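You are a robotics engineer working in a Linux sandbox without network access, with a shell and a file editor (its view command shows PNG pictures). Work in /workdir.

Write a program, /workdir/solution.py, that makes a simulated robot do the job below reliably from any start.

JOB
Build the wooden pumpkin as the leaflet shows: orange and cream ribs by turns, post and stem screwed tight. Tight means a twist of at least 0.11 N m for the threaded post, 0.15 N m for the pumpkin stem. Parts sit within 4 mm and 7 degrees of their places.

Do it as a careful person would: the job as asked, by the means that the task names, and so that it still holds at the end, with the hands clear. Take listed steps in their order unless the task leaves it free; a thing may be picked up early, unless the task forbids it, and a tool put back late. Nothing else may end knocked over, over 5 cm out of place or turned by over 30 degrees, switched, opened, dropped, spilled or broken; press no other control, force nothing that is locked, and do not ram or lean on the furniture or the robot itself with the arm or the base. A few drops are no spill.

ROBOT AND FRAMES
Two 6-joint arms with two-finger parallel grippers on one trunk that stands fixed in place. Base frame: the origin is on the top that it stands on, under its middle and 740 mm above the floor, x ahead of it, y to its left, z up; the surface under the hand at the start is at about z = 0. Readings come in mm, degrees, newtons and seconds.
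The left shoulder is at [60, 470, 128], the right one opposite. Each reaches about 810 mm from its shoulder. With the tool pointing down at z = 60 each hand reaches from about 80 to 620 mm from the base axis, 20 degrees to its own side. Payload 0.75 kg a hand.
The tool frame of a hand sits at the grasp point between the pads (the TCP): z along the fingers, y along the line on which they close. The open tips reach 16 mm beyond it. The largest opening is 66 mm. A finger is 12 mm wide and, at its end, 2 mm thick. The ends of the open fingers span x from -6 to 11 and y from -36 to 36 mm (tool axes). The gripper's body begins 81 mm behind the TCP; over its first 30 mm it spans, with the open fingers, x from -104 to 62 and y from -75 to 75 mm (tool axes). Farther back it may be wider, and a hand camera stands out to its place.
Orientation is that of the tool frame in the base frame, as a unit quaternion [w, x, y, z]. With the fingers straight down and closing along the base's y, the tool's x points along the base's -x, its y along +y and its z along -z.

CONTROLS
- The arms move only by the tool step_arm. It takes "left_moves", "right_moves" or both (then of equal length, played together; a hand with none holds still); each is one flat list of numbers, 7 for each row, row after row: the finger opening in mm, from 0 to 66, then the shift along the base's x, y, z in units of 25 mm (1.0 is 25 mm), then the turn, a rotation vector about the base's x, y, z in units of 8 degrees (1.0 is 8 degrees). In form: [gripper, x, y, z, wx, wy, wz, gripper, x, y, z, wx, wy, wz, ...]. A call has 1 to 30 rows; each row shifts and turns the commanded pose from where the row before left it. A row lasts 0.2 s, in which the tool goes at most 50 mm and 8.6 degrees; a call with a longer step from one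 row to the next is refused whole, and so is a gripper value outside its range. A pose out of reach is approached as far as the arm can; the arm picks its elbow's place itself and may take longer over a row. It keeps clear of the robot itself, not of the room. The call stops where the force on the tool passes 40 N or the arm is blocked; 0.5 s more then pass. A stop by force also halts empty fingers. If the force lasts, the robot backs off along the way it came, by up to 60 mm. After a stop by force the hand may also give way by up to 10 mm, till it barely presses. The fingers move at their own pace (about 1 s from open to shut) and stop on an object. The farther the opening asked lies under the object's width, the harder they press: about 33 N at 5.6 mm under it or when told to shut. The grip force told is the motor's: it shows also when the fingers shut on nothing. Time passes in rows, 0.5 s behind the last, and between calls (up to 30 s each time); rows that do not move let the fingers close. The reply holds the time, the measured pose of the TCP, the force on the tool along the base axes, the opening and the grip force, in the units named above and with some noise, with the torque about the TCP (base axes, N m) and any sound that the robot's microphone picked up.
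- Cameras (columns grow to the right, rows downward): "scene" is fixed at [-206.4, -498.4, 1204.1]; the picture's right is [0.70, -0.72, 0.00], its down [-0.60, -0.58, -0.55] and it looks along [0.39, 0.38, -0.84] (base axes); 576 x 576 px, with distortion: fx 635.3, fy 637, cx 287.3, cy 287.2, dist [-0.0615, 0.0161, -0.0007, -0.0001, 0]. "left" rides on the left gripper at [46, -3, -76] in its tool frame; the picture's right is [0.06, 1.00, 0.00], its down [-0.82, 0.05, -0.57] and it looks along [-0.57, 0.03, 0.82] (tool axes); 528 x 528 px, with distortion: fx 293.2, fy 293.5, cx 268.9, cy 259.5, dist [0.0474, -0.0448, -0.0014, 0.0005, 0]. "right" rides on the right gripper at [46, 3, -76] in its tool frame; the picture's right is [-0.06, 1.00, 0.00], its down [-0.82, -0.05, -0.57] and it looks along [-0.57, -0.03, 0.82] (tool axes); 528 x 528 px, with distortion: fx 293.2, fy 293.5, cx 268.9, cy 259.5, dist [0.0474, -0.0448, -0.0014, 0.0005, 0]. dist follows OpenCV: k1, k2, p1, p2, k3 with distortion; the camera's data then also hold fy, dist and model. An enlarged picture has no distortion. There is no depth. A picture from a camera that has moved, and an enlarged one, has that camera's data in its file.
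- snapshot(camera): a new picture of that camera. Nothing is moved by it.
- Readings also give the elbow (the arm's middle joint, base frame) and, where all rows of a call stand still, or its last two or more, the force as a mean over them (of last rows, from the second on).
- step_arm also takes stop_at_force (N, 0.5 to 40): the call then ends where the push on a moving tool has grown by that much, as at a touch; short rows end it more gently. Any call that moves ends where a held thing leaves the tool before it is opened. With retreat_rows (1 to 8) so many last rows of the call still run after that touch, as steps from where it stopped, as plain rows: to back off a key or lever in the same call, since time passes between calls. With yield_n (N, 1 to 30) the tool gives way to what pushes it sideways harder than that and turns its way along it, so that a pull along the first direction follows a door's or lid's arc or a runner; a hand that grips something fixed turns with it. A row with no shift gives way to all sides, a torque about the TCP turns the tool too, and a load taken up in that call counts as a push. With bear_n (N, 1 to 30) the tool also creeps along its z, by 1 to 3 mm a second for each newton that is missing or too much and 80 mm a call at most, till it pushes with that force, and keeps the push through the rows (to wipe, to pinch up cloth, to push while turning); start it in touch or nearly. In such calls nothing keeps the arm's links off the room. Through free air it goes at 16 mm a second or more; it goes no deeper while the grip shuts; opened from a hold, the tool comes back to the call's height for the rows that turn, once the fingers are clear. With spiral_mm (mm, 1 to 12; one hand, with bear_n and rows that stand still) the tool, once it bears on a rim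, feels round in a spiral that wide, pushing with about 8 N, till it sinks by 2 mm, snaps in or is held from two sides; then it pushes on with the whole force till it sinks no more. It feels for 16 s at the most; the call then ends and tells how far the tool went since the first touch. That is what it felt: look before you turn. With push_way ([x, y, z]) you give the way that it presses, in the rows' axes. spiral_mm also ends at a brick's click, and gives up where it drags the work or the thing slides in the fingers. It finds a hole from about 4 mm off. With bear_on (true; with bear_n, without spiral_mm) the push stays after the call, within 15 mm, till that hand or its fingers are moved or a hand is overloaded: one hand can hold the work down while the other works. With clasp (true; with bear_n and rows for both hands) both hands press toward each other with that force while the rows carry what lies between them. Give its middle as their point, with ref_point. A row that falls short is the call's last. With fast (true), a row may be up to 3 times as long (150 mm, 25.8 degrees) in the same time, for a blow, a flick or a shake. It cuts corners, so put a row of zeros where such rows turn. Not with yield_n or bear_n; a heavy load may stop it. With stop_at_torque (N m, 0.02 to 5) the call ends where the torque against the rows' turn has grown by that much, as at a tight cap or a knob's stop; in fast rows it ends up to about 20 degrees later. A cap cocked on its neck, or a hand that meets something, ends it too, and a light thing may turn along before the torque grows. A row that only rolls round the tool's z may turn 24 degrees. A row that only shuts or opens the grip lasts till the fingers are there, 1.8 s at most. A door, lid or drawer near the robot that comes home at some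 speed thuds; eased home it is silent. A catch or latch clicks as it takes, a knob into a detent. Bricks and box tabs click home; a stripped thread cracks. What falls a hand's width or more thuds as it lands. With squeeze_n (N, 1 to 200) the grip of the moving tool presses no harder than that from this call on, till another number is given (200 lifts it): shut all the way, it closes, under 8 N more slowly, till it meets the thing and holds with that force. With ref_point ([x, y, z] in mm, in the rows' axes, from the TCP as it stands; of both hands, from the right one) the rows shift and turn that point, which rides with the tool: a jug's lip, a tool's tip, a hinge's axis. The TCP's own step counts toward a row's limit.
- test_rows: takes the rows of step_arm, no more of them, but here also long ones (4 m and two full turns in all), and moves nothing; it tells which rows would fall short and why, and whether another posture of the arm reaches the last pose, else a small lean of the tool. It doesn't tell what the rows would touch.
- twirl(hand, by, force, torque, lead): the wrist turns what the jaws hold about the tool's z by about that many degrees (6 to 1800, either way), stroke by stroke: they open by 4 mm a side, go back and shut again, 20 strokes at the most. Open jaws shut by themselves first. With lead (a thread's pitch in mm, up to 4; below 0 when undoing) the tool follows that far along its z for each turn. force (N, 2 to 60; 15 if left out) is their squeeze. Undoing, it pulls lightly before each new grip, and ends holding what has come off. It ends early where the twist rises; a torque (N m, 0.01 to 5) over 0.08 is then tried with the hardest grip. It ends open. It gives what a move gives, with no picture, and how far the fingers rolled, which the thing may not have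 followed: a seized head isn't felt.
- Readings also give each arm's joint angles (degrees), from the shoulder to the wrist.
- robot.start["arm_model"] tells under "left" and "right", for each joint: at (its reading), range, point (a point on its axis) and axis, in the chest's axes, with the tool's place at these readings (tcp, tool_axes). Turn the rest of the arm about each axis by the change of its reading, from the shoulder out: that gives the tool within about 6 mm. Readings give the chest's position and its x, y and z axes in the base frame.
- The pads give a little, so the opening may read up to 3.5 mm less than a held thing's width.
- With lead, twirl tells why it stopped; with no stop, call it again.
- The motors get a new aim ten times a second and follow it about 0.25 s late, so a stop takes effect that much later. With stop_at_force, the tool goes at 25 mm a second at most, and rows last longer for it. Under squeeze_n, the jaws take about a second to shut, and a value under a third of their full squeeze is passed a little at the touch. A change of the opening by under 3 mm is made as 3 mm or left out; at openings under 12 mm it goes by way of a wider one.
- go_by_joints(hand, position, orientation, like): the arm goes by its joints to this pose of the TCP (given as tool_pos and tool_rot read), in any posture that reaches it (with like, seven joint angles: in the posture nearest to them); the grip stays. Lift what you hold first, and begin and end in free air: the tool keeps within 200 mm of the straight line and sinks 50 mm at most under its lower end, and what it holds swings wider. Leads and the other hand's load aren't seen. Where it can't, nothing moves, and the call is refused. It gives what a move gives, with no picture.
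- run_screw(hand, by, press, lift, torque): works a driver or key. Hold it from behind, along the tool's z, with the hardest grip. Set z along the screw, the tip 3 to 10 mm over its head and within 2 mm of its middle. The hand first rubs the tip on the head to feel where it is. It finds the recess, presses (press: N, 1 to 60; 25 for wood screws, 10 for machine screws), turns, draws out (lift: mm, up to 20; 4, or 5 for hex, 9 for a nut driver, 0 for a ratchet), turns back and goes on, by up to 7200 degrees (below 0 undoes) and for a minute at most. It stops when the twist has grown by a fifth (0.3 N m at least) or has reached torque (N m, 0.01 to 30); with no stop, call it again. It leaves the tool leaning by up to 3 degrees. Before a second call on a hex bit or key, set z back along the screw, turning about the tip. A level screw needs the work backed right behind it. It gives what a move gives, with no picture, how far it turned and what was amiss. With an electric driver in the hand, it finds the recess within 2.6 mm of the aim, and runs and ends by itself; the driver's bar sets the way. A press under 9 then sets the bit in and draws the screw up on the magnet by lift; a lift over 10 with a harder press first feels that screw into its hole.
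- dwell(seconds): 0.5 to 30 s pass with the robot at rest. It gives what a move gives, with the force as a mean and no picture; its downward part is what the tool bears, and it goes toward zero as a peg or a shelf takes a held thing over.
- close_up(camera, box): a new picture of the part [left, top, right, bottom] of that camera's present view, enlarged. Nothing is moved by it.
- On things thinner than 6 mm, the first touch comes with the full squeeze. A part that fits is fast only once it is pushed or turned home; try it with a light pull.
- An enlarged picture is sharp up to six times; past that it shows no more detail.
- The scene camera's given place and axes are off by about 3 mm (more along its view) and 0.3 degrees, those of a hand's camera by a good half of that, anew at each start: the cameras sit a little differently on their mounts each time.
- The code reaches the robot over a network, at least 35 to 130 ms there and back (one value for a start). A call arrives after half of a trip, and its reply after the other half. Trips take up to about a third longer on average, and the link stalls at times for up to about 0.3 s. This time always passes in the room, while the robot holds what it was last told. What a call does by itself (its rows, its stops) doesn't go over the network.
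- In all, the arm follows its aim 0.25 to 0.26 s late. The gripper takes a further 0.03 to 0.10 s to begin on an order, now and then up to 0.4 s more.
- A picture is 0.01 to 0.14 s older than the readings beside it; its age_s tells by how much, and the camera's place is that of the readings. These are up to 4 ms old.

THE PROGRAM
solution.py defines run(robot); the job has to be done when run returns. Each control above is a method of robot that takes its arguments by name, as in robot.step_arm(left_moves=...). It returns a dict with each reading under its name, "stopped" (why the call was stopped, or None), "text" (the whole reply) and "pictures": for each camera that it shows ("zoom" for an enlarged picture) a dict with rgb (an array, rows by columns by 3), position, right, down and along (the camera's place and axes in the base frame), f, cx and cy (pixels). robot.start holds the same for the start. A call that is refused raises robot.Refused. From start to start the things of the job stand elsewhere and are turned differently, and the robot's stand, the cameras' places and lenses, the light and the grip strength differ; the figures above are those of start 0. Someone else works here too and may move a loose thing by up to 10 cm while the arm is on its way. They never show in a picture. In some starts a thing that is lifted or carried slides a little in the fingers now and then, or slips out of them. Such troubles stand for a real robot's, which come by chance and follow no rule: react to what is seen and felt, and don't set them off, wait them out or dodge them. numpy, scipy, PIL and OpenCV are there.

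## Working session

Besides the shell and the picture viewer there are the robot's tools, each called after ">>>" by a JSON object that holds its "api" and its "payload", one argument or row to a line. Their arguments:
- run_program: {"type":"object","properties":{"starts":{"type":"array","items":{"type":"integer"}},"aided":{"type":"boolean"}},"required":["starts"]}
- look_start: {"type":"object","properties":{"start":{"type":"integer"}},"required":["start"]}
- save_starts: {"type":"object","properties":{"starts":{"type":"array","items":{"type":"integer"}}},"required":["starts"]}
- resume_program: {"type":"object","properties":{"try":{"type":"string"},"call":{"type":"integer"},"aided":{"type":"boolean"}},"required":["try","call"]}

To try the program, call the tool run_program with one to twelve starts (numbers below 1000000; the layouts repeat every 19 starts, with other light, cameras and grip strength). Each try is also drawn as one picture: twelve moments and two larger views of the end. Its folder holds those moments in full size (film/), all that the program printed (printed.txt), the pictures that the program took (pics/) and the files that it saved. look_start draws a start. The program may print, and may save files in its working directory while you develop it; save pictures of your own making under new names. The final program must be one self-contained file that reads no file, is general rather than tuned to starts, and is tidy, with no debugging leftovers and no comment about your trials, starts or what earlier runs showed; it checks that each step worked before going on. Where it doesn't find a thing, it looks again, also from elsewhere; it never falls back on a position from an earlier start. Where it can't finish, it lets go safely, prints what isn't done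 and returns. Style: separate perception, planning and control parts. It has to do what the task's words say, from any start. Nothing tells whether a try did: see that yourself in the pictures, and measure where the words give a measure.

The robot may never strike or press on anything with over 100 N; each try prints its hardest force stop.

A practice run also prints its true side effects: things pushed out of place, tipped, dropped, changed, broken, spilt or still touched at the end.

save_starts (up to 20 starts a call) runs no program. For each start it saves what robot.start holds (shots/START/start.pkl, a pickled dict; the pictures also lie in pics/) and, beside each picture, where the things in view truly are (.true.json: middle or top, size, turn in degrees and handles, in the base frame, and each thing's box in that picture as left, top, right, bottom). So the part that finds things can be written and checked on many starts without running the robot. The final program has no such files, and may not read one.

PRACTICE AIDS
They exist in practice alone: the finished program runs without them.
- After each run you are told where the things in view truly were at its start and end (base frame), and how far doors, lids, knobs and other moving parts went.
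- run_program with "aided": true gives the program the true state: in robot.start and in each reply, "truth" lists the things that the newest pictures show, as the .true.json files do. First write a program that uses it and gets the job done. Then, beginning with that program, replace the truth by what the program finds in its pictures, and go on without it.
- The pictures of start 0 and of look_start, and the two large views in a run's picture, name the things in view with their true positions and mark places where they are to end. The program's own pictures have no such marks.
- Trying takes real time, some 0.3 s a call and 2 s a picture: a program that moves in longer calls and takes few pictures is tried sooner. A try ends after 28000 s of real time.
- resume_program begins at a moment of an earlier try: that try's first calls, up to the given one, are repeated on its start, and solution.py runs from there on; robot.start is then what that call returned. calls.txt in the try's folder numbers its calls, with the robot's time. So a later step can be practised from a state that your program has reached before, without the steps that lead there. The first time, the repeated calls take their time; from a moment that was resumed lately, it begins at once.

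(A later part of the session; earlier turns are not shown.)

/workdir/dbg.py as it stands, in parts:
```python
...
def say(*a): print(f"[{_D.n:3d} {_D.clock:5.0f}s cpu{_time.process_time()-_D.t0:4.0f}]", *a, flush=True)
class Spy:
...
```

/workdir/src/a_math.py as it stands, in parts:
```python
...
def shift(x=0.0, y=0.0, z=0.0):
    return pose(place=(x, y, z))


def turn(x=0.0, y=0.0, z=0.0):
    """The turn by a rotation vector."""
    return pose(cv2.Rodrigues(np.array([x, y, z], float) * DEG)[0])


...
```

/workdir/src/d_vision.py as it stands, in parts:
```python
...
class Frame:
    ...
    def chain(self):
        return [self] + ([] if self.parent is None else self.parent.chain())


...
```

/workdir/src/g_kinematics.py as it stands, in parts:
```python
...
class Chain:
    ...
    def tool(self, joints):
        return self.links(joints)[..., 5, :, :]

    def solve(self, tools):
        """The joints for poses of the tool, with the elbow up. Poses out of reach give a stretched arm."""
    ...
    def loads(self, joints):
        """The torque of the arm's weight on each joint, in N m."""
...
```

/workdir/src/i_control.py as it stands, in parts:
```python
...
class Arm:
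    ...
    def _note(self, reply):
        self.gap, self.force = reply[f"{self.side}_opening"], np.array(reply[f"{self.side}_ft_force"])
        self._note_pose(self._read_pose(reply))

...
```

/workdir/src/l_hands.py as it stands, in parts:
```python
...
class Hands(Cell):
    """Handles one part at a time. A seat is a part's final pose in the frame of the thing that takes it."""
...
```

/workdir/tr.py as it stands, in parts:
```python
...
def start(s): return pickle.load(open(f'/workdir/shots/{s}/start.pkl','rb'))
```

```bash
cd /workdir; cat src/j_eyes.py src/k_cell.py src/l_hands.py
```

```text
# =====================================================================================
# Perception: keeping the world in line with what the cameras show
# =====================================================================================

class Camera:
    """The scene camera, or the one on an arm."""

    def __init__(self, robot, name, arm=None):
        picture = robot.start["pictures"][name]
        self.robot, self.name, self.arm = robot, name, arm
        self.frame = arm.eye if arm else Frame(picture_pose(picture))
        self.lens = View(picture, self.frame, np.zeros(3) if arm else None)

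    def view(self, points=None, margin=12.0):
        """A new picture: the whole one, or an enlarged one of these points."""
        if points is None:
            picture = self.robot.snapshot(camera=self.name)["pictures"][self.name]
        else:
            size = self.lens.size[0]
            pixels = np.clip(self.lens.project(points), 0, size)
            half = np.ptp(pixels, axis=0).max() / 2 + margin * self.lens.scale(points.mean(0))
            half = np.clip(half, size / 12, size / 2 - 1)
            middle = np.clip((pixels.min(0) + pixels.max(0)) / 2, half, size - half)
            box = np.r_[middle - half, middle + half].tolist()
            picture = self.robot.close_up(camera=self.name, box=box)["pictures"]["zoom"]
        if self.arm:
            self.arm.note_picture(picture)
        return View(picture, self.frame, self.lens.table_colour)


class Eyes:
    """Finds things and measures their poses, and with them those of the hands."""
    HAND_SLACK = (1.5, 1.5, 1.5, 0.5, 0.5, 0.5)
    SCENE_SLACK = (0.5, 0.5, 2, 0.1, 0.1, 0.05)
    PAD_SLACK = (3, 1, 3, 1, 4, 1)
    SEATED_SLACK = (0.3, 0.3, 0.5, 1, 1, 1)
    LOOSE_SLACK = (4, 4, 4, 5, 5, 5)
    TABLE = (330, 0), (330, 560)

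    def __init__(self, robot, world, arms):
        self.world, self.arms = world, arms
        self.scene = Camera(robot, "scene")
        self.cameras = {arm: Camera(robot, arm.side, arm) for arm in arms}

    def balls(self):
        return np.concatenate([arm.balls() for arm in self.arms])

    def fit(self, views, things, reach=4.0, loose=()):
        """Fit things, the hands that hold or see them and the scene camera to the views."""
        slacks = {}
        for thing in things:
            holder = next((arm for arm in self.arms if arm.pads is thing.frame.parent), None)
            if holder:
                slacks.update({holder.pads: self.PAD_SLACK, holder.tool: self.HAND_SLACK})
            elif thing in loose:
                slacks[thing.frame] = self.LOOSE_SLACK
            elif thing.frame.parent:
                slacks[thing.frame] = self.SEATED_SLACK
            else:
                steep = np.abs(thing.world()[2, :3]) > 0.9
                slacks[thing.frame] = np.r_[reach * ~steep, 2 * reach * steep]
        for view in views:
            if view.frame.parent:
                slacks[view.frame.parent] = self.HAND_SLACK
            elif len(views) > 1:
                slacks[view.frame] = self.SCENE_SLACK
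        fit = Fit(views, [body for thing in things for body in thing.bodies], slacks,
                  Blockers(self.world.bodies(), self.balls()), reach)
        for arm in self.arms:
            arm.keep_fit()
        return fit

    def search(self, view, thing, spots=None):
        """The best score and pose of a thing, with what it bears, on the table."""
        group = self.world.group(thing)
        others = view.covered(self.world.bodies(without=group))
        search = Search(view, thing.frame, [member.body for member in group],
                        others | view.covered(balls=self.balls()), others)
        step = np.clip(thing.body.shape.radius / 5, 4, 12)
        rests = thing.kind.rests if len(group) == 1 or len(thing.kind.rests) > 1 else spun(thing.kind.rests[0], 10)
        return search.on_ground(rests, ground_spots(*(spots or self.TABLE), step), step, 12 * (len(rests) > 1))

    def turn_to_slots(self, view, thing):
        """Turn a round thing whose slots are empty so that they lie where the view shows them."""
        if thing.kind.slots and len(self.world.group(thing)) == 1:
            by = slot_bearing(view, thing.world(), *thing.kind.slots)
            thing.frame.put(thing.world() @ turn(z=wrap(by, 360 / thing.kind.slots[2])))

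    def confirm(self, camera, thing):
        """Measure a thing on the table, with what it bears, in an enlarged picture; say whether it is there."""
        group = self.world.group(thing)
        view = camera.view(np.concatenate([member.points() for member in group]), margin=25)
        starts = [member.frame.local for member in group]
        fit = self.fit([view], group, reach=9)
        if thing.kind.slots and fit.support(thing.body, rims=True) < 0.5:
            self.turn_to_slots(view, thing)
            fit = self.fit([view], group, reach=3)
        if np.mean([fit.support(member.body) for member in group]) > 0.45:
            return True
        for member, start in zip(group, starts):
            member.frame.local = start
        return False

    def find(self, camera, things, spots=None):
        """Look for missing things in one picture. Those that show best are taken first."""
        view, world = camera.view(), self.world
        scores = {thing: self.search(view, thing, spots)[0] + thing.body.shape.radius / 200 for thing in things}
        for thing in sorted(things, key=scores.get, reverse=True):
            score, place = self.search(view, thing, spots)
            if score > 0.25:
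                thing.frame.put(place)
                world.missing.remove(thing)
                if not self.confirm(camera, thing):
                    world.missing.append(thing)

    def note_leaflet(self):
        view = self.scene.view()
        outline = find_leaflet(view, view.covered(balls=self.balls()))
        if outline is not None:
            self.world.add_obstacle(outline, LEAFLET_HEIGHT)

    def sight_base(self, arm):
        """Where the arm's camera is, as told by the base; None if the base does not show."""
        camera, base = self.cameras[arm], self.world.base
        view = camera.view()
        if not camera.lens.table_colour.any():
            view.table_colour = camera.lens.table_colour = view.find_table_colour()
        view.frame = Frame(arm.eye.world())
        search = Search(view, base.frame, [base.body], view.covered(balls=self.balls()))
        _, place = search.polish(base.world(), (16, 16, 0, 0, 0, 0))
        place = place @ turn(z=wrap(slot_bearing(view, place, *BASE_KIND.slots), 45))
        view.frame.put(base.world() @ inverse(place) @ view.frame.world())
        blockers = Blockers(self.world.bodies(), placed(self.balls(), view.frame.world() @ inverse(arm.eye.world())))
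        for reach in (10, 3):
            fit = Fit([view], base.bodies, {view.frame: (25, 25, 25, 6, 6, 6)}, blockers, reach)
        if min(fit.support(base.body), fit.support(base.body, rims=True)) > 0.55:
            return Sighting(arm.calibration, arm.read, inverse(base.world()) @ view.frame.world(),
                            np.linalg.inv(fit.information))
        return None

    def aim_scene(self):
        """Correct the scene camera by the base."""
        base = self.world.base
        view = self.scene.view(base.points(), margin=30)
        fit = Fit([view], base.bodies, {view.frame: (3, 3, 5, 0.3, 0.3, 0.3)},
                  Blockers(self.world.bodies(), self.balls()), reach=12)
        if fit.support(base.body) < 0.5:
            fit.undo()

    def look_at(self, arm, part):
        """Measure a part, and what it stands in, from the arm's camera; say whether it shows where it should."""
        carrier = self.world.carrier(part)
        things = self.world.group(carrier)
        view = self.cameras[arm].view(np.r_[part.points(), carrier.points()])
        fit = self.fit([view], things, loose=[part] if tilt(part.world()) > 10 else [])
        return fit.support(part.body) > 0.4

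    def gauge(self, part, onto, target, loose=()):
        """Measure a part against the thing that takes it, near the point `target`, with all the cameras."""
        things = list(dict.fromkeys([part, onto, self.world.carrier(onto)]))
        points = np.r_[part.points(), target + 45 * np.r_[np.eye(3)[:2], -np.eye(3)[:2]]]
        cameras = [camera for camera in (self.scene, *self.cameras.values())
                   if camera.lens.contains(camera.lens.project(target))]
        return self.fit([camera.view(points) for camera in cameras], things, reach=5, loose=loose)
# =====================================================================================
# Control: the two arms among the things
# =====================================================================================

class Cell:
    """Moves the arms clear of all things and of each other, and takes them where they can see."""

    def __init__(self, robot):
        self.arms = [Arm(robot, side) for side in ("left", "right")]
        self.world = World([arm.chain.shoulder for arm in self.arms])
        self.eyes = Eyes(robot, self.world, self.arms)
        self.random, self.sightings = np.random.default_rng(0), []

    def other(self, arm):
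        return self.arms[1 - self.arms.index(arm)]

    def space(self, arm, others=None):
        load = carry(arm.in_hand(), arm.part.kind.points) if arm.part else np.zeros((0, 3))
        return Space(arm.chain, arm.gap, self.world.bodies(without=[arm.part]),
                     self.other(arm).balls() if others is None else others, load)

    def travel(self, arm, goal):
        """Take an arm to a posture. The other one, if it is empty, makes way."""
        other = self.other(arm)
        if not other.part and gaps(arm_balls(arm.chain, goal, arm.gap), other.balls()) < Space.MARGIN:
            self.park(other)
        for last in (False, True):
            space = self.space(arm)
            path = space.path(arm.joints, goal, self.random)
            if path is not None:
                arm.fix = np.eye(4)
                return arm.follow(path, space.clearance(path))
            if last or other.part:
                raise Trouble(f"the {arm.side} arm finds no clear way")
            self.park(other)

    def park(self, arm, swing=30.0):
        """Take an arm up and out to its side."""
        space = self.space(arm)
        path = space.path(arm.joints, np.array([arm.chain.outward * swing, -15, 85, 0, 100, 0]), self.random)
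        if path is None:
            raise Trouble(f"the {arm.side} arm finds no clear way")
        arm.fix = np.eye(4)
        arm.follow(path, space.clearance(path))

    def vantages(self, arm, points, near, others=None, facing=None):
        """Postures from which the arm's camera sees the points, best first.

        They should be `near` a posture, clear of the balls `others`, and look along `facing` if that is given.
        """
        target, mount = points.mean(0), arm.calibration.mount()
        joints, tools = viewpoints(arm.chain, mount, target, (180, 230, 300), (20, 35, 50, 65, 80))
        room = self.space(arm, others).clearance(joints)
        joints, eyes = joints[room > 25], (tools @ mount)[room > 25, :3, 3]
        blockers = Blockers(self.world.bodies(), self.other(arm).balls())
        scores = np.array([1 - blockers.hide(points, eye).mean() for eye in eyes]) * (230 / length(eyes - target)) ** 0.5
        if facing is not None:
            scores *= 0.3 + facing(unit(target - eyes))
        return joints[np.argsort(travel_length(joints - near) / 4000 + strain(arm.chain, joints) / 30 - scores)]

    def survey(self):
        """Find all the things on the table, and learn how the arms and cameras truly stand."""
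        for arm in self.arms:
            self.park(arm)
        self.eyes.note_leaflet()
        self.find_missing()
        for arm in self.arms:
            self.sight_base(arm)
        self.eyes.aim_scene()
        for thing in self.world.things[1:]:
            if thing.frame.parent is None:
                self.eyes.confirm(self.eyes.scene, thing)

    def find_missing(self):
        self.eyes.find(self.eyes.scene, list(self.world.missing))
        if self.world.missing:
            raise Trouble("not found: " + ", ".join(thing.name for thing in self.world.missing))

    def sight_base(self, arm, wanted=5):
        """Look at the base in postures that differ much, and calibrate the arms by that."""
        base = self.world.base
        joints, tools = viewpoints(arm.chain, arm.calibration.mount(), base.world()[:3, 3], (240, 290),
                                   (45, 60, 75), (-60, 0, 60))
        good = (self.space(arm).clearance(joints) > 35) & (arm.chain.room(joints) > 8)
        joints, steepness = joints[good], -(tools @ arm.calibration.mount())[good, 2, 2]
        merits, count = steepness - length(joints[:, 3:]) / 1000, 0
        apart = np.full(len(joints), np.inf)
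        for _ in range(2 * wanted):
            goal = joints[np.argmax(merits)]
            self.travel(arm, goal)
            sighting = self.eyes.sight_base(arm)
            if sighting:
                self.sightings.append(sighting)
                base.frame.put(calibrate(self.sightings, base.world())[0])
                for each in self.arms:
                    each.refresh()
                count += 1
                if count == wanted:
                    return self.park(arm)
            merits = apart = np.minimum(apart, length((joints - goal) * [2, 2, 2, 1, 1.5, 0.6]))
        raise Trouble(f"the {arm.side} hand's camera does not show the base")
# =====================================================================================
# Control: picking a part up and putting it in its place
# =====================================================================================

Plan = namedtuple("Plan", "cost arm grasp")


class Hands(Cell):
    """Handles one part at a time. A seat is a part's final pose in the frame of the thing that takes it."""
    LIFT, HOVER = 30.0, 16.0

    def plan(self, part, places):
        """The best arm and grasp that take a part from where it is to one of the places."""
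        kind, bodies, options = part.kind, self.world.bodies(), []
        for arm in self.arms:
            picks = holds(arm.chain, kind, kind.grasps, [part.world()], self.LIFT)
            puts = holds(arm.chain, kind, kind.grasps, places, kind.depth + self.HOVER)
            options += [(grasp.cost + pick[0].cost + put[0].cost, arm, grasp, pick, put)
                        for grasp, pick, put in zip(kind.grasps, picks, puts) if pick and put]
        best = Plan(np.inf, None, None)
        for least, arm, grasp, *ends in sorted(options, key=first):
            if least < best.cost:
                ends = [clear_hold(choices, arm.chain, bodies) for choices in ends]
                if all(ends):
                    best = min(best, Plan(grasp.cost + ends[0].cost + ends[1].cost, arm, grasp), key=first)
        return best

    def hold(self, arm, part, grasp, places, rise):
        hold = clear_hold(holds(arm.chain, part.kind, [grasp], places, rise)[0], arm.chain,
                          self.world.bodies(without=[part]), least=1.0)
        if hold is None:
            raise Trouble(f"the {arm.side} hand has no room to hold the {part.name}")
        return hold

    def inspect(self, arm, part, near):
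        """Go and look at a part with the arm's camera."""
        for joints in self.vantages(arm, thinned(part.points(), 30), near)[:2]:
            self.travel(arm, joints)
            if self.eyes.look_at(arm, part):
                return
        raise Trouble(f"the {part.name} is not where it was")

    def reach_for(self, arm, part, grasp):
        """Bring the open fingers round a part."""
        self.inspect(arm, part, self.hold(arm, part, grasp, [part.world()], self.LIFT).joints[1])
        hold = self.hold(arm, part, grasp, [part.world()], self.LIFT)
        tool = inverse(part.world()) @ hold.place @ grasp.place
        arm.grip(opening_for(grasp))
        self.travel(arm, hold.joints[1])
        if not self.eyes.look_at(arm, part):
            raise Trouble(f"the {part.name} is not where it was")
        arm.settle(part.world() @ tool @ BACK_OFF, within=1.0)
        arm.slide(part.world() @ tool)
        arm.settle(part.world() @ tool)

    def pick(self, arm, part, grasp):
        self.reach_for(arm, part, grasp)
        arm.take(part, grasp)
        arm.slide(shift(z=self.LIFT) @ arm.tool.world())

    def watch(self, arm, target):
        """Take the other arm to where it sees the lower end of the held part from the side."""
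        watcher, part = self.other(arm), arm.part
        points = part.points()
        points = np.r_[thinned(points[points[:, 2] < points[:, 2].min() + 35], 20), target + 6 * np.eye(3)]
        swept = np.r_[arm.balls(), arm.balls() - [0, 0, 40, 0], arm.balls() + [0, 0, 40, 0]]
        across = arm.tool.world()[:3, 1]
        vantages = self.vantages(watcher, points, watcher.joints, swept,
                                 lambda ways: 0.6 * np.abs(ways @ across) + 0.4 * length(ways[:, :2]))
        if len(vantages):
            watcher.grip(OPEN)
            self.travel(watcher, vantages[0])

    def align(self, arm, onto, seat, gap, within):
        """Bring the held part's tip right over its place, `gap` above it."""
        part, kind = arm.part, arm.part.kind
        for _ in range(6):
            fit = self.eyes.gauge(part, onto, carry(shift(z=kind.depth) @ onto.world() @ seat, kind.tip))
            goal = shift(z=kind.depth + gap) @ onto.world() @ seat
            offset = carry(part.world(), kind.tip) - carry(goal, kind.tip)
            turned = to_twist(part.world() @ inverse(goal))[3:]
            say("   offset", offset, turned, "doubt", round(fit.doubt(part.body, kind.tip, onto.body), 2), "pads", to_twist(arm.pads.local))
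            if length(offset[:2]) < within and abs(offset[2]) < max(1.5, gap / 3) and np.abs(turned).max() < 1.2:
                return
            arm.settle(goal @ inverse(arm.in_hand()), carry(arm.in_hand(), kind.tip), within=0.4)

    def lower(self, arm, onto, seat, gap):
        """Take the held part's tip down to `gap` over the rim; tell how far over the rim it has got."""
        part, kind = arm.part, arm.part.kind
        rim = shift(z=kind.depth) @ onto.world() @ seat
        arm.slide(shift(z=gap) @ rim @ inverse(arm.in_hand()), pace=0.15, pressing=gap < 0)
        offset = carry(part.world(), kind.tip) - carry(rim, kind.tip)
        say("   lowered to", gap, offset, arm.force, arm.gap)
        return offset[2]

    def hover(self, arm, onto, seats):
        part, kind = arm.part, arm.part.kind
        grasp = arm.grasp._replace(place=inverse(arm.in_hand()))
        hold = self.hold(arm, part, grasp, [onto.world() @ seat for seat in seats], kind.depth + self.HOVER)
        seat = inverse(onto.world()) @ hold.place
        self.travel(arm, hold.joints[2])
        self.watch(arm, carry(shift(z=kind.depth) @ hold.place, kind.tip))
        self.align(arm, onto, seat, self.HOVER, within=1.5)
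        self.lower(arm, onto, seat, 3)
        self.align(arm, onto, seat, 3, within=0.7)
        return seat

    def release(self, arm, onto):
        part = arm.part
        arm.slide(arm.tool.world())
        part.frame.attach(onto.frame)
        arm.let_go()
        arm.slide(arm.tool.world() @ BACK_OFF)
```

```bash
cd /workdir; cat dbg.py x2.py x4.py mk.sh mont.py; head -c 5000 runs/015_start1/printed.txt
```

```text
# ---- development aids ----
import time as _time, pickle as _pickle, os as _os, traceback as _tb
np.set_printoptions(linewidth=220, suppress=True, precision=2)
class _D: n=0; truth={}; t0=_time.process_time(); clock=0; pics=0; log=[]; cell=None; save=True
def say(*a): print(f"[{_D.n:3d} {_D.clock:5.0f}s cpu{_time.process_time()-_D.t0:4.0f}]", *a, flush=True)
class Spy:
    def __init__(s, robot): s.r=robot; s.start=robot.start; s.Refused=robot.Refused; s._truth(robot.start)
    def _truth(s, r):
        t=r.get('truth')
        if t: _D.truth=t['things'] if isinstance(t,dict) else t
    def __getattr__(s, name):
        def call(**k):
            r=getattr(s.r,name)(**k); _D.n+=1; _D.clock=r.get('clock',_D.clock); s._truth(r); _D.last=r
            if r.get('stopped'): say('STOPPED',name,r['stopped'])
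            for a in r:
                if a not in('stopped','text','truth','pictures','taken','clock') and not a.startswith(('left_','right_','chest')) and 'joints allow' not in a and 'times;' not in a: say('NOTE',name,a,':',r[a])
            return r
        return call
def _overlay(fit,view,size=528):
    im=view.rgb.copy(); 
    for c in fit.contours:
        if c.view is not view: continue
        uv=view.project(c.points,c.body.world())
        for p,o in zip(uv,c.hits()): cv2.circle(im,tuple(np.round(p*16).astype(int)),14,(0,255,0) if o else (255,0,255),-1,cv2.LINE_AA,4)
    return cv2.resize(im,(size,size),interpolation=cv2.INTER_AREA)
_Fit=Fit
class Fit(_Fit):
    def __init__(s,views,bodies,slacks,blockers,reach=6.0):
        _Fit.__init__(s,views,bodies,slacks,blockers,reach)
        names={}
        if _D.cell:
            names={t.frame:t.name for t in _D.cell.world.things}
            for a in _D.cell.arms: names[a.tool]=a.side; names[a.pads]='pads'
        _D.pics+=1; tag=f'f{_D.n:04d}_{_D.pics}'
        big=[(names.get(f,'cam'),c) for f,c in zip(s.frames,s.changes) if np.abs(c).max()>0.6]
        say('  fit',tag,' '.join(f"{names.get(b.frame,'?').split()[-1]}:"+'/'.join(f'{s.support(b,v):.2f}' for v in views) for b in bodies if b.material),'|',' '.join(f'{n}{np.round(c,1)}' for n,c in big))
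        if _D.save: cv2.imwrite(tag+'.jpg',np.hstack([_overlay(s,v) for v in views])[...,::-1],[cv2.IMWRITE_JPEG_QUALITY,88])
_cell_init=Cell.__init__
def _ci(s,robot): _D.cell=s; _cell_init(s,robot)
Cell.__init__=_ci
def trace(cls,*names):
    for name in names:
        def wrap_(f,name=name):
            def g(s,*a,**k):
                say(name,*[getattr(x,'name',getattr(x,'side','')) for x in (s,*a) if hasattr(x,'name') or hasattr(x,'side')])
                try: return f(s,*a,**k)
                except Trouble as e: say('TROUBLE in',name,':',e); raise
            return g
        setattr(cls,name,wrap_(getattr(cls,name)))
def truth(*words):
    for t in _D.truth:
        if any(w in t['name'] for w in words): say('  truth',t['name'],t['centre'],'yaw',t['yaw'],'tilt',t['tilt'],t['foot_top_z'])
def show_world(cell):
    for t in cell.world.things:
        if t.frame.parent is None: say('  world',t.name,t.world()[:3,3],round(bearing(t.world()[:,0]),1),'MISSING' if t in cell.world.missing else '')
_calibrate=calibrate
def calibrate(sightings,base):
    p,m=_calibrate(sightings,base); say('  calib',p[:2,3],round(bearing(p[:,0]),2),m,sightings[-1].calibration.values); return p,m
trace(Hands,'travel','park','pick','inspect','watch','hover','release','reach_for')
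def run(robot):
    cell=Hands(Spy(robot)); w=cell.world
    try:
        _D.save=False; cell.survey(); _D.save=True
        show_world(cell)
        for a in cell.arms: say(a.calibration.values)
        plan=cell.plan(w.post,[w.base.world()]); say(plan.cost,plan.arm.side,tilt(plan.grasp.place))
        arm=plan.arm
        cell.pick(arm,w.post,plan.grasp)
        seat=cell.hover(arm,w.base,[np.eye(4)])
        for g in(-3,-6,-9):
            cell.lower(arm,w.base,seat,g); cell.eyes.gauge(w.post,w.base,w.base.world()[:3,3]); say('post',to_twist(inverse(w.base.world())@w.post.world())); truth('post','base')
        cell.release(arm,w.base)
        cell.eyes.gauge(w.post,w.base,w.base.world()[:3,3],loose=[w.post]); say('post',to_twist(inverse(w.base.world())@w.post.world())); truth('post','base')
        arm=cell.arms[1]; g=POST_KIND.grasps[0]
        cell.reach_for(arm,w.post,g)
        for i in range(5):
            r=arm.twirl(by=1080,force=25,torque=0.2,lead=1.25); say(r['text'])
            cell.eyes.gauge(w.post,w.base,w.base.world()[:3,3],loose=[w.post]); say('post',to_twist(inverse(w.base.world())@w.post.world())); truth('post','base')
    except Exception: print(_tb.format_exc())
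def run(robot):
    spy=Spy(robot); spy.start=_pickle.load(open('/workdir/shots/1/start.pkl','rb')); cell=Hands(spy); a=cell.arms[1]; a._note(robot.start)
    def roll(by,step,**k):
        n=int(np.ceil(abs(by)/step)); z=a.chain.tool(a.read)[:3,2]
        r=spy.step_arm(right_moves=[a.opening,0,0,0,*(z*by/n/8).tolist()]*n,**k); a._note(r); return r
    def show(tag,r):
        p=spy.snapshot(camera='right')
        say(tag,r['right_joint angles'][-1],r['right_tool_pos'],r['right_opening'],r['right_finger_force'],r['right_ft_force'],r['right_ft_torque'],[(t['centre'],t['yaw'],t['foot_top_z'][0]) for t in p['truth'] if 'post' in t['name'] or 'base' in t['name']])
    def grip(o,**k): a.opening=o; spy.step_arm(right_moves=[o,0,0,0,0,0,0],**k)
    for s in range(6):
        grip(32); show('back',roll(-155-a.read[5],23)); grip(0)
        spy.step_arm(right_moves=[0,0,0,-(5 if s==0 else 1.1)/25,0,0,0])
        for k in range(2 if s<3 else 4):
            r=roll(310/(2 if s<3 else 4),8,stop_at_torque=0.25); show('fwd',r)
            if r['stopped']: break
        if r['stopped']: break
    for k in range(6): show('more',roll(1,1))
    for k in range(2): show('more',roll(10,4))
    show('relax',roll(-1,4))
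#!/bin/bash
# build an experiment: library files + script
cat "$@" > /workdir/solution.py
import sys, numpy as np
from PIL import Image
def mont(files,out,cols=3,size=None):
    ims=[Image.open(f).convert('RGB') if isinstance(f,str) else Image.fromarray(f) for f in files]
    if size is None: size=max(max(i.size) for i in ims)
    rows=(len(ims)+cols-1)//cols
    M=Image.new('RGB',(cols*size,rows*size))
    for k,i in enumerate(ims):
        s=size/max(i.size)
        M.paste(i.resize((int(i.size[0]*s),int(i.size[1]*s)),Image.LANCZOS),((k%cols)*size,(k//cols)*size))
    M.save(out)
if __name__=='__main__':
    mont(sys.argv[4:],sys.argv[1],int(sys.argv[2]),int(sys.argv[3]) or None)
[  3   196s cpu   0] back -154.3 [248.2, -19.1, 140.3] 32.0 0.0 [-4.8, -10.1, -1.5] [0.04, 0.04, -0.1] [([252.0, -18.0, 19.0], -87.0, 0.0), ([252.0, -18.0, 104.0], 156.0, 29.0)]
[  7   203s cpu   0] fwd -0.5 [250.7, -16.6, 139.0] 18.6 26.0 [-1.5, -4.8, -0.5] [0.21, 0.01, 0.1] [([252.0, -18.0, 19.0], -87.0, 0.0), ([252.0, -18.0, 104.0], 2.0, 29.0)]
[  9   207s cpu   0] fwd 154.9 [250.8, -18.5, 138.0] 18.6 26.2 [0.0, -1.1, 4.9] [0.1, 0.12, 0.13] [([252.0, -18.0, 19.0], -87.0, 0.0), ([252.0, -18.0, 103.0], -155.0, 28.0)]
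[ 12   212s cpu   0] back -153.5 [251.7, -18.5, 127.6] 31.6 0.1 [4.2, 9.5, 0.5] [0.0, 0.04, -0.1] [([252.0, -18.0, 19.0], -87.0, 0.0), ([252.0, -18.0, 103.0], -155.0, 28.0)]
[ 16   220s cpu   0] fwd 0.3 [247.6, -18.5, 127.5] 18.6 25.6 [-4.4, -11.4, -1.8] [0.23, 0.23, 0.15] [([250.0, -19.0, 19.0], -89.0, 0.0), ([249.0, -19.0, 103.0], 50.0, 28.0)]
[ 18   224s cpu   0] fwd 155.6 [244.2, -19.0, 127.2] 19.0 26.4 [-7.0, -13.4, -1.8] [0.06, -0.14, 0.12] [([245.0, -20.0, 19.0], -93.0, 0.0), ([246.0, -20.0, 102.0], -120.0, 27.0)]
[ 21   229s cpu   0] back -153.5 [246.8, -15.2, 124.2] 32.0 0.1 [4.7, 13.2, 1.3] [-0.05, -0.09, -0.15] [([245.0, -20.0, 19.0], -93.0, 0.0), ([245.0, -20.0, 102.0], -50.0, 27.0)]
[ 25   237s cpu   0] fwd -0.1 [238.9, -16.9, 130.1] 13.2 26.3 [-10.2, -19.6, -5.0] [0.2, 0.34, 0.2] [([245.0, -1.0, 19.0], -101.0, 0.0), ([245.0, -1.0, 102.0], 137.0, 27.0)]
[ 26   241s cpu   0] STOPPED step_arm stopped in row 13 (right hand): the held thing left the tool; the commanded pose is now the measured one
[ 26   241s cpu   0] NOTE step_arm stopped in row 13 (right hand) : the held thing left the tool; the commanded pose is now the measured one
[ 27   241s cpu   0] fwd 98.6 [232.1, -10.4, 129.8] 0.0 20.4 [3.8, 11.9, 2.9] [-0.06, 0.07, -0.01] [([257.0, -11.0, 19.0], -95.0, 0.0), ([257.0, -11.0, 102.0], 116.0, 27.0)]
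[ 29   242s cpu   0] more 99.2 [231.8, -11.1, 129.8] 0.0 20.6 [-3.0, -8.1, -3.4] [0.1, 0.01, 0.14] [([257.0, -11.0, 19.0], -95.0, 0.0), ([257.0, -11.0, 102.0], 116.0, 27.0)]
[ 31   243s cpu   0] more 100.3 [232.0, -10.3, 129.6] 0.0 20.5 [2.2, 7.9, 2.4] [-0.05, 0.1, 0.12] [([257.0, -11.0, 19.0], -95.0, 0.0), ([257.0, -11.0, 102.0], 116.0, 27.0)]
[ 33   243s cpu   0] more 100.8 [231.4, -11.0, 129.9] 0.0 20.2 [-3.1, -8.7, -3.4] [0.13, 0.07, 0.16] [([257.0, -11.0, 19.0], -95.0, 0.0), ([257.0, -11.0, 102.0], 116.0, 27.0)]
[ 35   244s cpu   0] more 102.2 [231.7, -10.4, 129.7] 0.0 20.6 [3.4, 11.1, 2.8] [-0.1, 0.07, 0.09] [([257.0, -11.0, 19.0], -95.0, 0.0), ([257.0, -11.0, 102.0], 116.0, 27.0)]
[ 37   245s cpu   0] more 103.4 [231.5, -10.3, 129.6] 0.0 20.6 [4.0, 12.8, 2.6] [-0.03, 0.12, 0.1] [([257.0, -11.0, 19.0], -95.0, 0.0), ([257.0, -11.0, 102.0], 116.0, 27.0)]
[ 39   246s cpu   0] more 104.0 [231.5, -11.1, 132.4] 0.0 20.8 [-5.0, -16.0, -3.8] [0.1, 0.05, 0.13] [([257.0, -11.0, 19.0], -95.0, 0.0), ([257.0, -11.0, 102.0], 116.0, 27.0)]
[ 41   247s cpu   0] more 114.3 [230.9, -9.4, 131.9] 0.0 20.8 [-0.6, -0.1, 0.1] [-0.1, 0.13, 0.12] [([257.0, -11.0, 19.0], -95.0, 0.0), ([257.0, -11.0, 102.0], 116.0, 27.0)]
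[ 43   248s cpu   0] more 123.8 [229.5, -7.9, 131.6] 0.0 20.9 [-0.2, 2.3, 0.8] [-0.26, 0.08, 0.19] [([257.0, -11.0, 19.0], -95.0, 0.0), ([257.0, -11.0, 102.0], 117.0, 27.0)]
[ 45   249s cpu   0] relax 123.8 [229.6, -7.8, 131.5] 0.0 20.4 [1.4, 9.3, 3.6] [0.06, 0.04, -0.05] [([257.0, -11.0, 19.0], -95.0, 0.0), ([257.0, -11.0, 102.0], 117.0, 27.0)]
```

```bash
cd /workdir; grep -h -i "twirl\|stroke\|rolled" runs/008_start1/printed.txt runs/01[0-4]*/printed.txt | cut -c1-420 | head -20; python3 -c "
import pickle
for s in range(19):
    d=pickle.load(open(f'shots/{s}/start.pkl','rb')); print(s,d['left_tool_pos'],d['left_tool_rot'],d['right_tool_pos'],d['right_tool_rot'])
"
cat > x5.py <<'E'
def run(robot):
    spy=Spy(robot); cell=Hands(spy); a=cell.arms[1]
    def show(tag,r):
        a._note(r); say(tag,r['right_tool_pos'],r['right_tool_rot'],a.read)
    def roll(by,z,step=20):
        n=int(np.ceil(abs(by)/step))
        show(f'roll {by}',spy.step_arm(right_moves=[66,0,0,0,*(np.array(z)*by/n/8).tolist()]*n))
    for by in(-90,-90,90,90): roll(by,(0,0,-1))
    for R,p in((turn(y=180),[260,-20,260]),(turn(y=180)@turn(x=15),[300,-60,280])):
        x,y,z,w=Rotation.from_matrix(R[:3,:3]).as_quat()
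        r=spy.go_by_joints(hand='right',position=p,orientation=[w,x,y,z]); show('gbj',r); say(r['text'][:300]); say('cmd',a.chain.solve(shift(*p)@R))
        for by in(-90,-90,90,90): roll(by,R[:3,2])
E
./mk.sh src/[a-y]_*.py dbg.py x5.py
```

```text
[123   258s cpu  22] NOTE twirl fingers rolled : 205.0
[123   258s cpu  22] NOTE twirl strokes : 5
fingers rolled: 205.0
strokes: 5
[126   281s cpu  22] STOPPED twirl the arm has no room for the strokes
[126   281s cpu  22] NOTE twirl fingers rolled : 3.0
[126   281s cpu  22] NOTE twirl strokes : 3
fingers rolled: 3.0
strokes: 3
stopped: the arm has no room for the strokes
[129   307s cpu  23] STOPPED twirl the arm has no room for the strokes
[129   307s cpu  23] NOTE twirl fingers rolled : 14.0
[129   307s cpu  23] NOTE twirl strokes : 3
fingers rolled: 14.0
strokes: 3
stopped: the arm has no room for the strokes
[132   330s cpu  23] STOPPED twirl the arm has no room for the strokes
[132   330s cpu  23] NOTE twirl fingers rolled : 3.0
[132   330s cpu  23] NOTE twirl strokes : 3
fingers rolled: 3.0
0 [410.7, 432.3, 245.1] [-0.01, -0.001, 1.0, 0.002] [287.3, -0.1, 220.3] [-0.005, -0.006, 1.0, -0.01]
1 [296.3, 356.9, 315.8] [-0.007, 0.001, 1.0, 0.004] [394.9, -469.7, 202.3] [-0.01, 0.002, 1.0, 0.0]
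2 [302.2, 290.6, 301.0] [-0.007, 0.001, 1.0, 0.006] [394.8, -470.3, 202.0] [-0.01, -0.003, 1.0, -0.001]
3 [318.7, 356.7, 262.2] [-0.008, 0.0, 1.0, 0.004] [394.8, -469.6, 202.4] [-0.01, -0.004, 1.0, -0.001]
4 [296.8, 430.5, 255.1] [-0.008, 0.001, 1.0, 0.002] [394.6, -470.3, 202.2] [-0.01, -0.001, 1.0, -0.001]
5 [312.3, 397.0, 281.4] [-0.009, 0.0, 1.0, 0.003] [287.4, 4.2, 219.9] [-0.005, -0.004, 1.0, -0.01]
6 [305.0, 286.5, 267.0] [-0.008, 0.002, 1.0, 0.006] [286.6, -4.6, 220.2] [-0.006, -0.004, 1.0, -0.01]
7 [344.2, 440.9, 293.6] [-0.009, 0.001, 1.0, 0.001] [394.6, -470.0, 201.9] [-0.01, 0.0, 1.0, -0.001]
8 [308.8, 379.1, 345.9] [-0.008, 0.0, 1.0, 0.003] [394.5, -470.0, 202.0] [-0.01, 0.001, 1.0, -0.002]
9 [351.9, 414.0, 321.0] [-0.009, 0.0, 1.0, 0.002] [285.5, -16.6, 221.0] [-0.005, -0.006, 1.0, -0.01]
10 [344.9, 430.5, 277.4] [-0.009, 0.0, 1.0, 0.001] [287.8, -0.3, 222.7] [-0.004, -0.004, 1.0, -0.006]
11 [318.7, 323.8, 285.4] [-0.009, 0.001, 1.0, 0.004] [394.5, -470.2, 202.2] [-0.01, -0.003, 1.0, 0.0]
12 [339.9, 407.9, 262.0] [-0.009, 0.0, 1.0, 0.002] [394.4, -469.4, 201.9] [-0.01, 0.002, 1.0, 0.0]
13 [350.9, 437.1, 252.9] [-0.009, 0.0, 1.0, 0.002] [394.5, -469.8, 201.9] [-0.01, 0.002, 1.0, -0.002]
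14 [381.2, 465.9, 301.2] [-0.01, -0.002, 1.0, 0.001] [395.1, -468.8, 202.4] [-0.01, -0.004, 1.0, -0.001]
15 [284.7, 307.6, 335.1] [-0.007, -0.001, 1.0, 0.005] [394.7, -469.4, 202.1] [-0.009, -0.003, 1.0, -0.001]
16 [393.7, 438.5, 259.9] [-0.01, 0.001, 1.0, 0.002] [394.8, -470.1, 202.5] [-0.01, -0.003, 1.0, -0.001]
17 [272.4, 318.1, 304.0] [-0.007, 0.0, 1.0, 0.005] [394.5, -470.1, 202.0] [-0.01, 0.001, 1.0, -0.001]
18 [286.9, 305.3, 323.8] [-0.007, 0.001, 1.0, 0.004] [394.7, -470.4, 202.2] [-0.01, 0.0, 1.0, 0.001]
```

>>> {"api": "run_program", "payload": {
  "starts": [1],
  "aided": true
}}

```text
start 1: the program crashed; ended at 15 s after 10 calls; force stops 0; side effects: none; picture: runs/016_start1/film.png
truly, at the start (base frame, mm): round pumpkin base middle [252.0, -18.0, 19.0], turned -87.0 degrees; orange rib middle [427.0, 394.0, 78.0], turned 163.0 degrees; cream rib middle [402.0, 310.0, 78.0], turned 163.0 degrees; orange rib middle [415.0, 352.0, 78.0], turned 163.0 degrees; cream rib middle [450.0, -313.0, 78.0], turned 143.0 degrees; orange rib middle [477.0, -278.0, 78.0], turned 143.0 degrees; cream rib middle [389.0, 268.0, 78.0], turned 163.0 degrees; orange rib middle [423.0, -348.0, 78.0], turned 143.0 degrees; cream rib middle [397.0, -383.0, 78.0], turned 143.0 degrees; green crown middle [158.0, 149.0, 11.0], turned -96.0 degrees; wooden leaf middle [149.0, -188.0, 43.0], turned -178.0 degrees; wooden leaf middle [151.0, -232.0, 43.0], turned -178.0 degrees; threaded post middle [370.0, 228.0, 81.0], turned 73.0 degrees; pumpkin stem middle [327.0, -186.0, 22.0], turned 73.0 degrees; short rib rack middle [432.0, -327.0, 11.0], turned -127.0 degrees; long rib rack middle [396.0, 312.0, 11.0], turned -107.0 degrees
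truly, at the end (base frame, mm): round pumpkin base middle [252.0, -18.0, 19.0], turned -87.0 degrees; orange rib middle [427.0, 394.0, 78.0], turned 163.0 degrees; cream rib middle [402.0, 310.0, 78.0], turned 163.0 degrees; orange rib middle [415.0, 352.0, 78.0], turned 163.0 degrees; cream rib middle [450.0, -313.0, 78.0], turned 143.0 degrees; orange rib middle [477.0, -278.0, 78.0], turned 143.0 degrees; cream rib middle [389.0, 268.0, 78.0], turned 163.0 degrees; orange rib middle [423.0, -348.0, 78.0], turned 143.0 degrees; cream rib middle [397.0, -383.0, 78.0], turned 143.0 degrees; green crown middle [158.0, 149.0, 11.0], turned -96.0 degrees; wooden leaf middle [149.0, -188.0, 43.0], turned -178.0 degrees; wooden leaf middle [151.0, -232.0, 43.0], turned -178.0 degrees; threaded post middle [370.0, 228.0, 81.0], turned 73.0 degrees; pumpkin stem middle [327.0, -186.0, 22.0], turned 73.0 degrees; leaf block middle [173.0, -210.0, 11.0], turned -88.0 degrees; long rib rack middle [396.0, 312.0, 11.0], turned -107.0 degrees
 -90 [395.8, -469.8, 202.2] [-0.005, -0.703, 0.711, 0.006] [ -0.03  -3.66  99.26   0.09  85.29 -89.39]
[  2     3s cpu   0] NOTE step_arm right hand out of reach, approached as far as the arm can : row 5 (row 5: joint 6 at its end (1 is at the shoulder); short by 2.0 mm and 4.0 degrees)
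[  2     3s cpu   0] roll -90 [394.9, -469.4, 202.5] [0.003, 0.999, -0.044, -0.01] [   0.26   -3.66   99.2    -0.29   85.62 -174.67]
[  3     5s cpu   0] roll 90 [393.9, -468.2, 202.3] [-0.009, -0.685, 0.728, 0.008] [  0.31  -3.7   99.29  -0.03  85.79 -86.2 ]
[  4     6s cpu   0] roll 90 [395.2, -467.7, 202.2] [-0.009, 0.028, 1.0, 0.001] [ 0.29 -3.68 99.28  0.15 85.42  3.48]
[  5     8s cpu   0] gbj [260.0, -20.2, 251.3] [-0.004, -0.002, 1.0, -0.01] [ 66.04  33.68  35.55  -0.05 112.    65.79]
[  5     8s cpu   0] clock: 8.4
left_tool_pos: [296.1, 356.6, 315.6]
left_tool_rot: [-0.008, 0.001, 1.0, 0.003]
left_ft_force: [-0.3, 0.0, 2.2]
left_ft_torque: [0.09, 0.03, 0.08]
left_opening: 66.0
left_finger_force: 0.0
left_joint angles: [25.6, -15.6, 0.0, 89.7, 0.1, 106.9, 25.4]
left_elbow: [38.9, 480.1, 432.9]
right
[  5     8s cpu   0] cmd [ 66.03  33.39  34.26  -0.   112.34  66.03]
[  6    10s cpu   0] roll -90 [260.6, -18.8, 250.4] [-0.009, -0.703, 0.711, -0.004] [ 66.05  34.03  35.11  -0.06 111.98 -23.33]
[  7    12s cpu   0] roll -90 [260.6, -19.7, 251.2] [0.011, 1.0, -0.006, -0.004] [  66.02   34.12   34.79   -0.09  112.43 -113.33]
[  8    13s cpu   0] roll 90 [260.3, -19.0, 250.0] [0.011, 0.712, -0.702, 0.004] [ 66.04  34.15  34.98   0.02 112.21 -24.76]
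[  9    15s cpu   0] roll 90 [260.0, -19.3, 250.3] [-0.006, -0.005, 1.0, -0.011] [ 66.02  34.16  34.9    0.12 112.37  65.49]
Traceback (most recent call last):
  File "solution.py", line 1705, in run
    r=spy.go_by_joints(hand='right',position=p,orientation=[w,x,y,z]); show('gbj',r); say(r['text'][:300]); say('cmd',a.chain.solve(shift(*p)@R))
  File "solution.py", line 1649, in call
    r=getattr(s.r,name)(**k); _D.n+=1; _D.clock=r.get('clock',_D.clock); s._truth(r); _D.last=r
Refused: it found no way there; nothing moved
```

```bash
cd /workdir; cat > x5.py <<'E'
def run(robot):
    spy=Spy(robot); cell=Hands(spy); a=cell.arms[1]
    def show(tag,r):
        a._note(r); print(f'{tag:14s}',a.read-cmd)
    def gbj(q):
        T=a.chain.tool(q); x,y,z,w=Rotation.from_matrix(T[:3,:3]).as_quat()
        return spy.go_by_joints(hand='right',position=T[:3,3].tolist(),orientation=[w,x,y,z],like=[q[0],q[1],0,*q[2:]])
    def rolls(bys):
        z=a.chain.tool(cmd)[:3,2]
        return spy.step_arm(right_moves=[v for by in bys for v in [66,0,0,0,*(z*by/8).tolist()]])
    cmd=np.array([60,25,55,0,100,0.])
    print('loads',a.chain.loads(cmd))
    for d in(1,-1):
      for tag,bys in(('zero',[0]*6),('w0.2',[.2,-.2]*3),('w1',[1,-1]*3),('w5',[5,-5]*3),('w20',[20,-20]*3),('slow',[3]*10+[-3]*10)):
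        gbj(cmd+d*np.array([3,-3,-3,3,3,3])); show('gbj',gbj(cmd))
        for k in range(2): show(tag,rolls(bys))
E
./mk.sh src/[a-y]_*.py dbg.py x5.py
```

```text
(no output)
```

>>> {"api": "run_program", "payload": {
  "starts": [1],
  "aided": true
}}

```text
start 1: the program ran to its end; ended at 75 s after 48 calls; force stops 0; side effects: none; picture: runs/017_start1/film.png
truly, at the start (base frame, mm): round pumpkin base middle [252.0, -18.0, 19.0], turned -87.0 degrees; orange rib middle [427.0, 394.0, 78.0], turned 163.0 degrees; cream rib middle [402.0, 310.0, 78.0], turned 163.0 degrees; orange rib middle [415.0, 352.0, 78.0], turned 163.0 degrees; cream rib middle [450.0, -313.0, 78.0], turned 143.0 degrees; orange rib middle [477.0, -278.0, 78.0], turned 143.0 degrees; cream rib middle [389.0, 268.0, 78.0], turned 163.0 degrees; orange rib middle [423.0, -348.0, 78.0], turned 143.0 degrees; cream rib middle [397.0, -383.0, 78.0], turned 143.0 degrees; green crown middle [158.0, 149.0, 11.0], turned -96.0 degrees; wooden leaf middle [149.0, -188.0, 43.0], turned -178.0 degrees; wooden leaf middle [151.0, -232.0, 43.0], turned -178.0 degrees; threaded post middle [370.0, 228.0, 81.0], turned 73.0 degrees; pumpkin stem middle [327.0, -186.0, 22.0], turned 73.0 degrees; short rib rack middle [432.0, -327.0, 11.0], turned -127.0 degrees; long rib rack middle [396.0, 312.0, 11.0], turned -107.0 degrees
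truly, at the end (base frame, mm): round pumpkin base middle [252.0, -18.0, 19.0], turned -87.0 degrees; orange rib middle [427.0, 394.0, 78.0], turned 163.0 degrees; cream rib middle [402.0, 310.0, 78.0], turned 163.0 degrees; orange rib middle [415.0, 352.0, 78.0], turned 163.0 degrees; cream rib middle [450.0, -313.0, 78.0], turned 143.0 degrees; orange rib middle [477.0, -278.0, 78.0], turned 143.0 degrees; cream rib middle [389.0, 268.0, 78.0], turned 163.0 degrees; orange rib middle [423.0, -348.0, 78.0], turned 143.0 degrees; cream rib middle [397.0, -383.0, 78.0], turned 143.0 degrees; green crown middle [158.0, 149.0, 11.0], turned -96.0 degrees; wooden leaf middle [149.0, -188.0, 43.0], turned -178.0 degrees; wooden leaf middle [151.0, -232.0, 43.0], turned -178.0 degrees; threaded post middle [370.0, 228.0, 81.0], turned 73.0 degrees; pumpkin stem middle [327.0, -186.0, 22.0], turned 73.0 degrees; leaf block middle [173.0, -210.0, 11.0], turned -88.0 degrees; long rib rack middle [396.0, 312.0, 11.0], turned -107.0 degrees
loads [ 0.    8.11  4.14 -0.    0.    0.  ]
gbj            [ 0.16  0.51 -0.14  0.15  0.34  0.44]
zero           [ 0.11  0.59 -0.11  0.15  0.22  0.39]
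zero           [ 0.08  0.64 -0.11  0.21  0.28  0.28]
gbj            [ 0.06  0.16  0.46  0.33 -0.28  0.37]
w0.2           [ 0.03  0.37  0.65  0.31 -0.28  0.34]
w0.2           [ 0.02  0.5   0.56  0.32 -0.06  0.33]
gbj            [0.08 0.3  0.19 0.19 0.06 0.52]
w1             [ 0.08  0.77  0.4  -0.04 -0.09  0.18]
w1             [ 0.13  0.82  0.75 -0.02 -0.23  0.38]
gbj            [ 0.12  0.17  0.46  0.13 -0.18  0.14]
w5             [ 0.16  0.65  0.38  0.01 -0.11  0.31]
w5             [ 0.16  0.59  0.49 -0.15 -0.2   0.8 ]
gbj            [ 0.06  0.47 -0.08  0.19  0.17  0.35]
w20            [ 0.08  0.62  0.6   0.01 -0.3   0.49]
w20            [ 0.05  0.71  0.56 -0.03 -0.19  0.56]
gbj            [ 0.07  0.58 -0.2   0.15  0.33  0.51]
slow           [-0.03  0.87  0.44  0.06 -0.28  0.23]
slow           [-0.03  0.87  0.46  0.03 -0.15  0.64]
gbj            [ 0.    1.78  1.17 -0.41 -0.21 -0.32]
zero           [-0.    1.85  0.89 -0.41  0.01 -0.32]
zero           [ 0.02  1.86  0.79 -0.41  0.09 -0.3 ]
gbj            [-0.02  2.07  0.76 -0.3   0.11 -0.38]
w0.2           [-0.    1.82  0.53 -0.31  0.34 -0.21]
w0.2           [ 0.01  1.78  0.38 -0.37  0.43 -0.21]
gbj            [-0.04  2.06  0.67 -0.3   0.22 -0.24]
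w1             [-0.06  1.58  0.75 -0.13 -0.26  0.53]
w1             [-0.    1.51  0.66 -0.24 -0.31  0.47]
gbj            [-0.09  2.02  0.85 -0.04  0.07 -0.41]
w5             [-0.07  1.61  0.49 -0.02 -0.1   0.59]
w5             [-0.09  1.6   0.43  0.09  0.18  0.53]
gbj            [-0.18  1.95  0.89 -0.05  0.09 -0.5 ]
w20            [-0.14  1.66  0.95  0.01 -0.1   0.78]
w20            [-0.14  1.68  0.83 -0.05 -0.09  0.88]
gbj            [-0.12  1.9   1.04 -0.1  -0.11 -0.45]
slow           [-0.12  1.62  0.62  0.17 -0.35  0.58]
slow           [-0.13  1.51  0.73  0.1   0.21  0.3 ]
```

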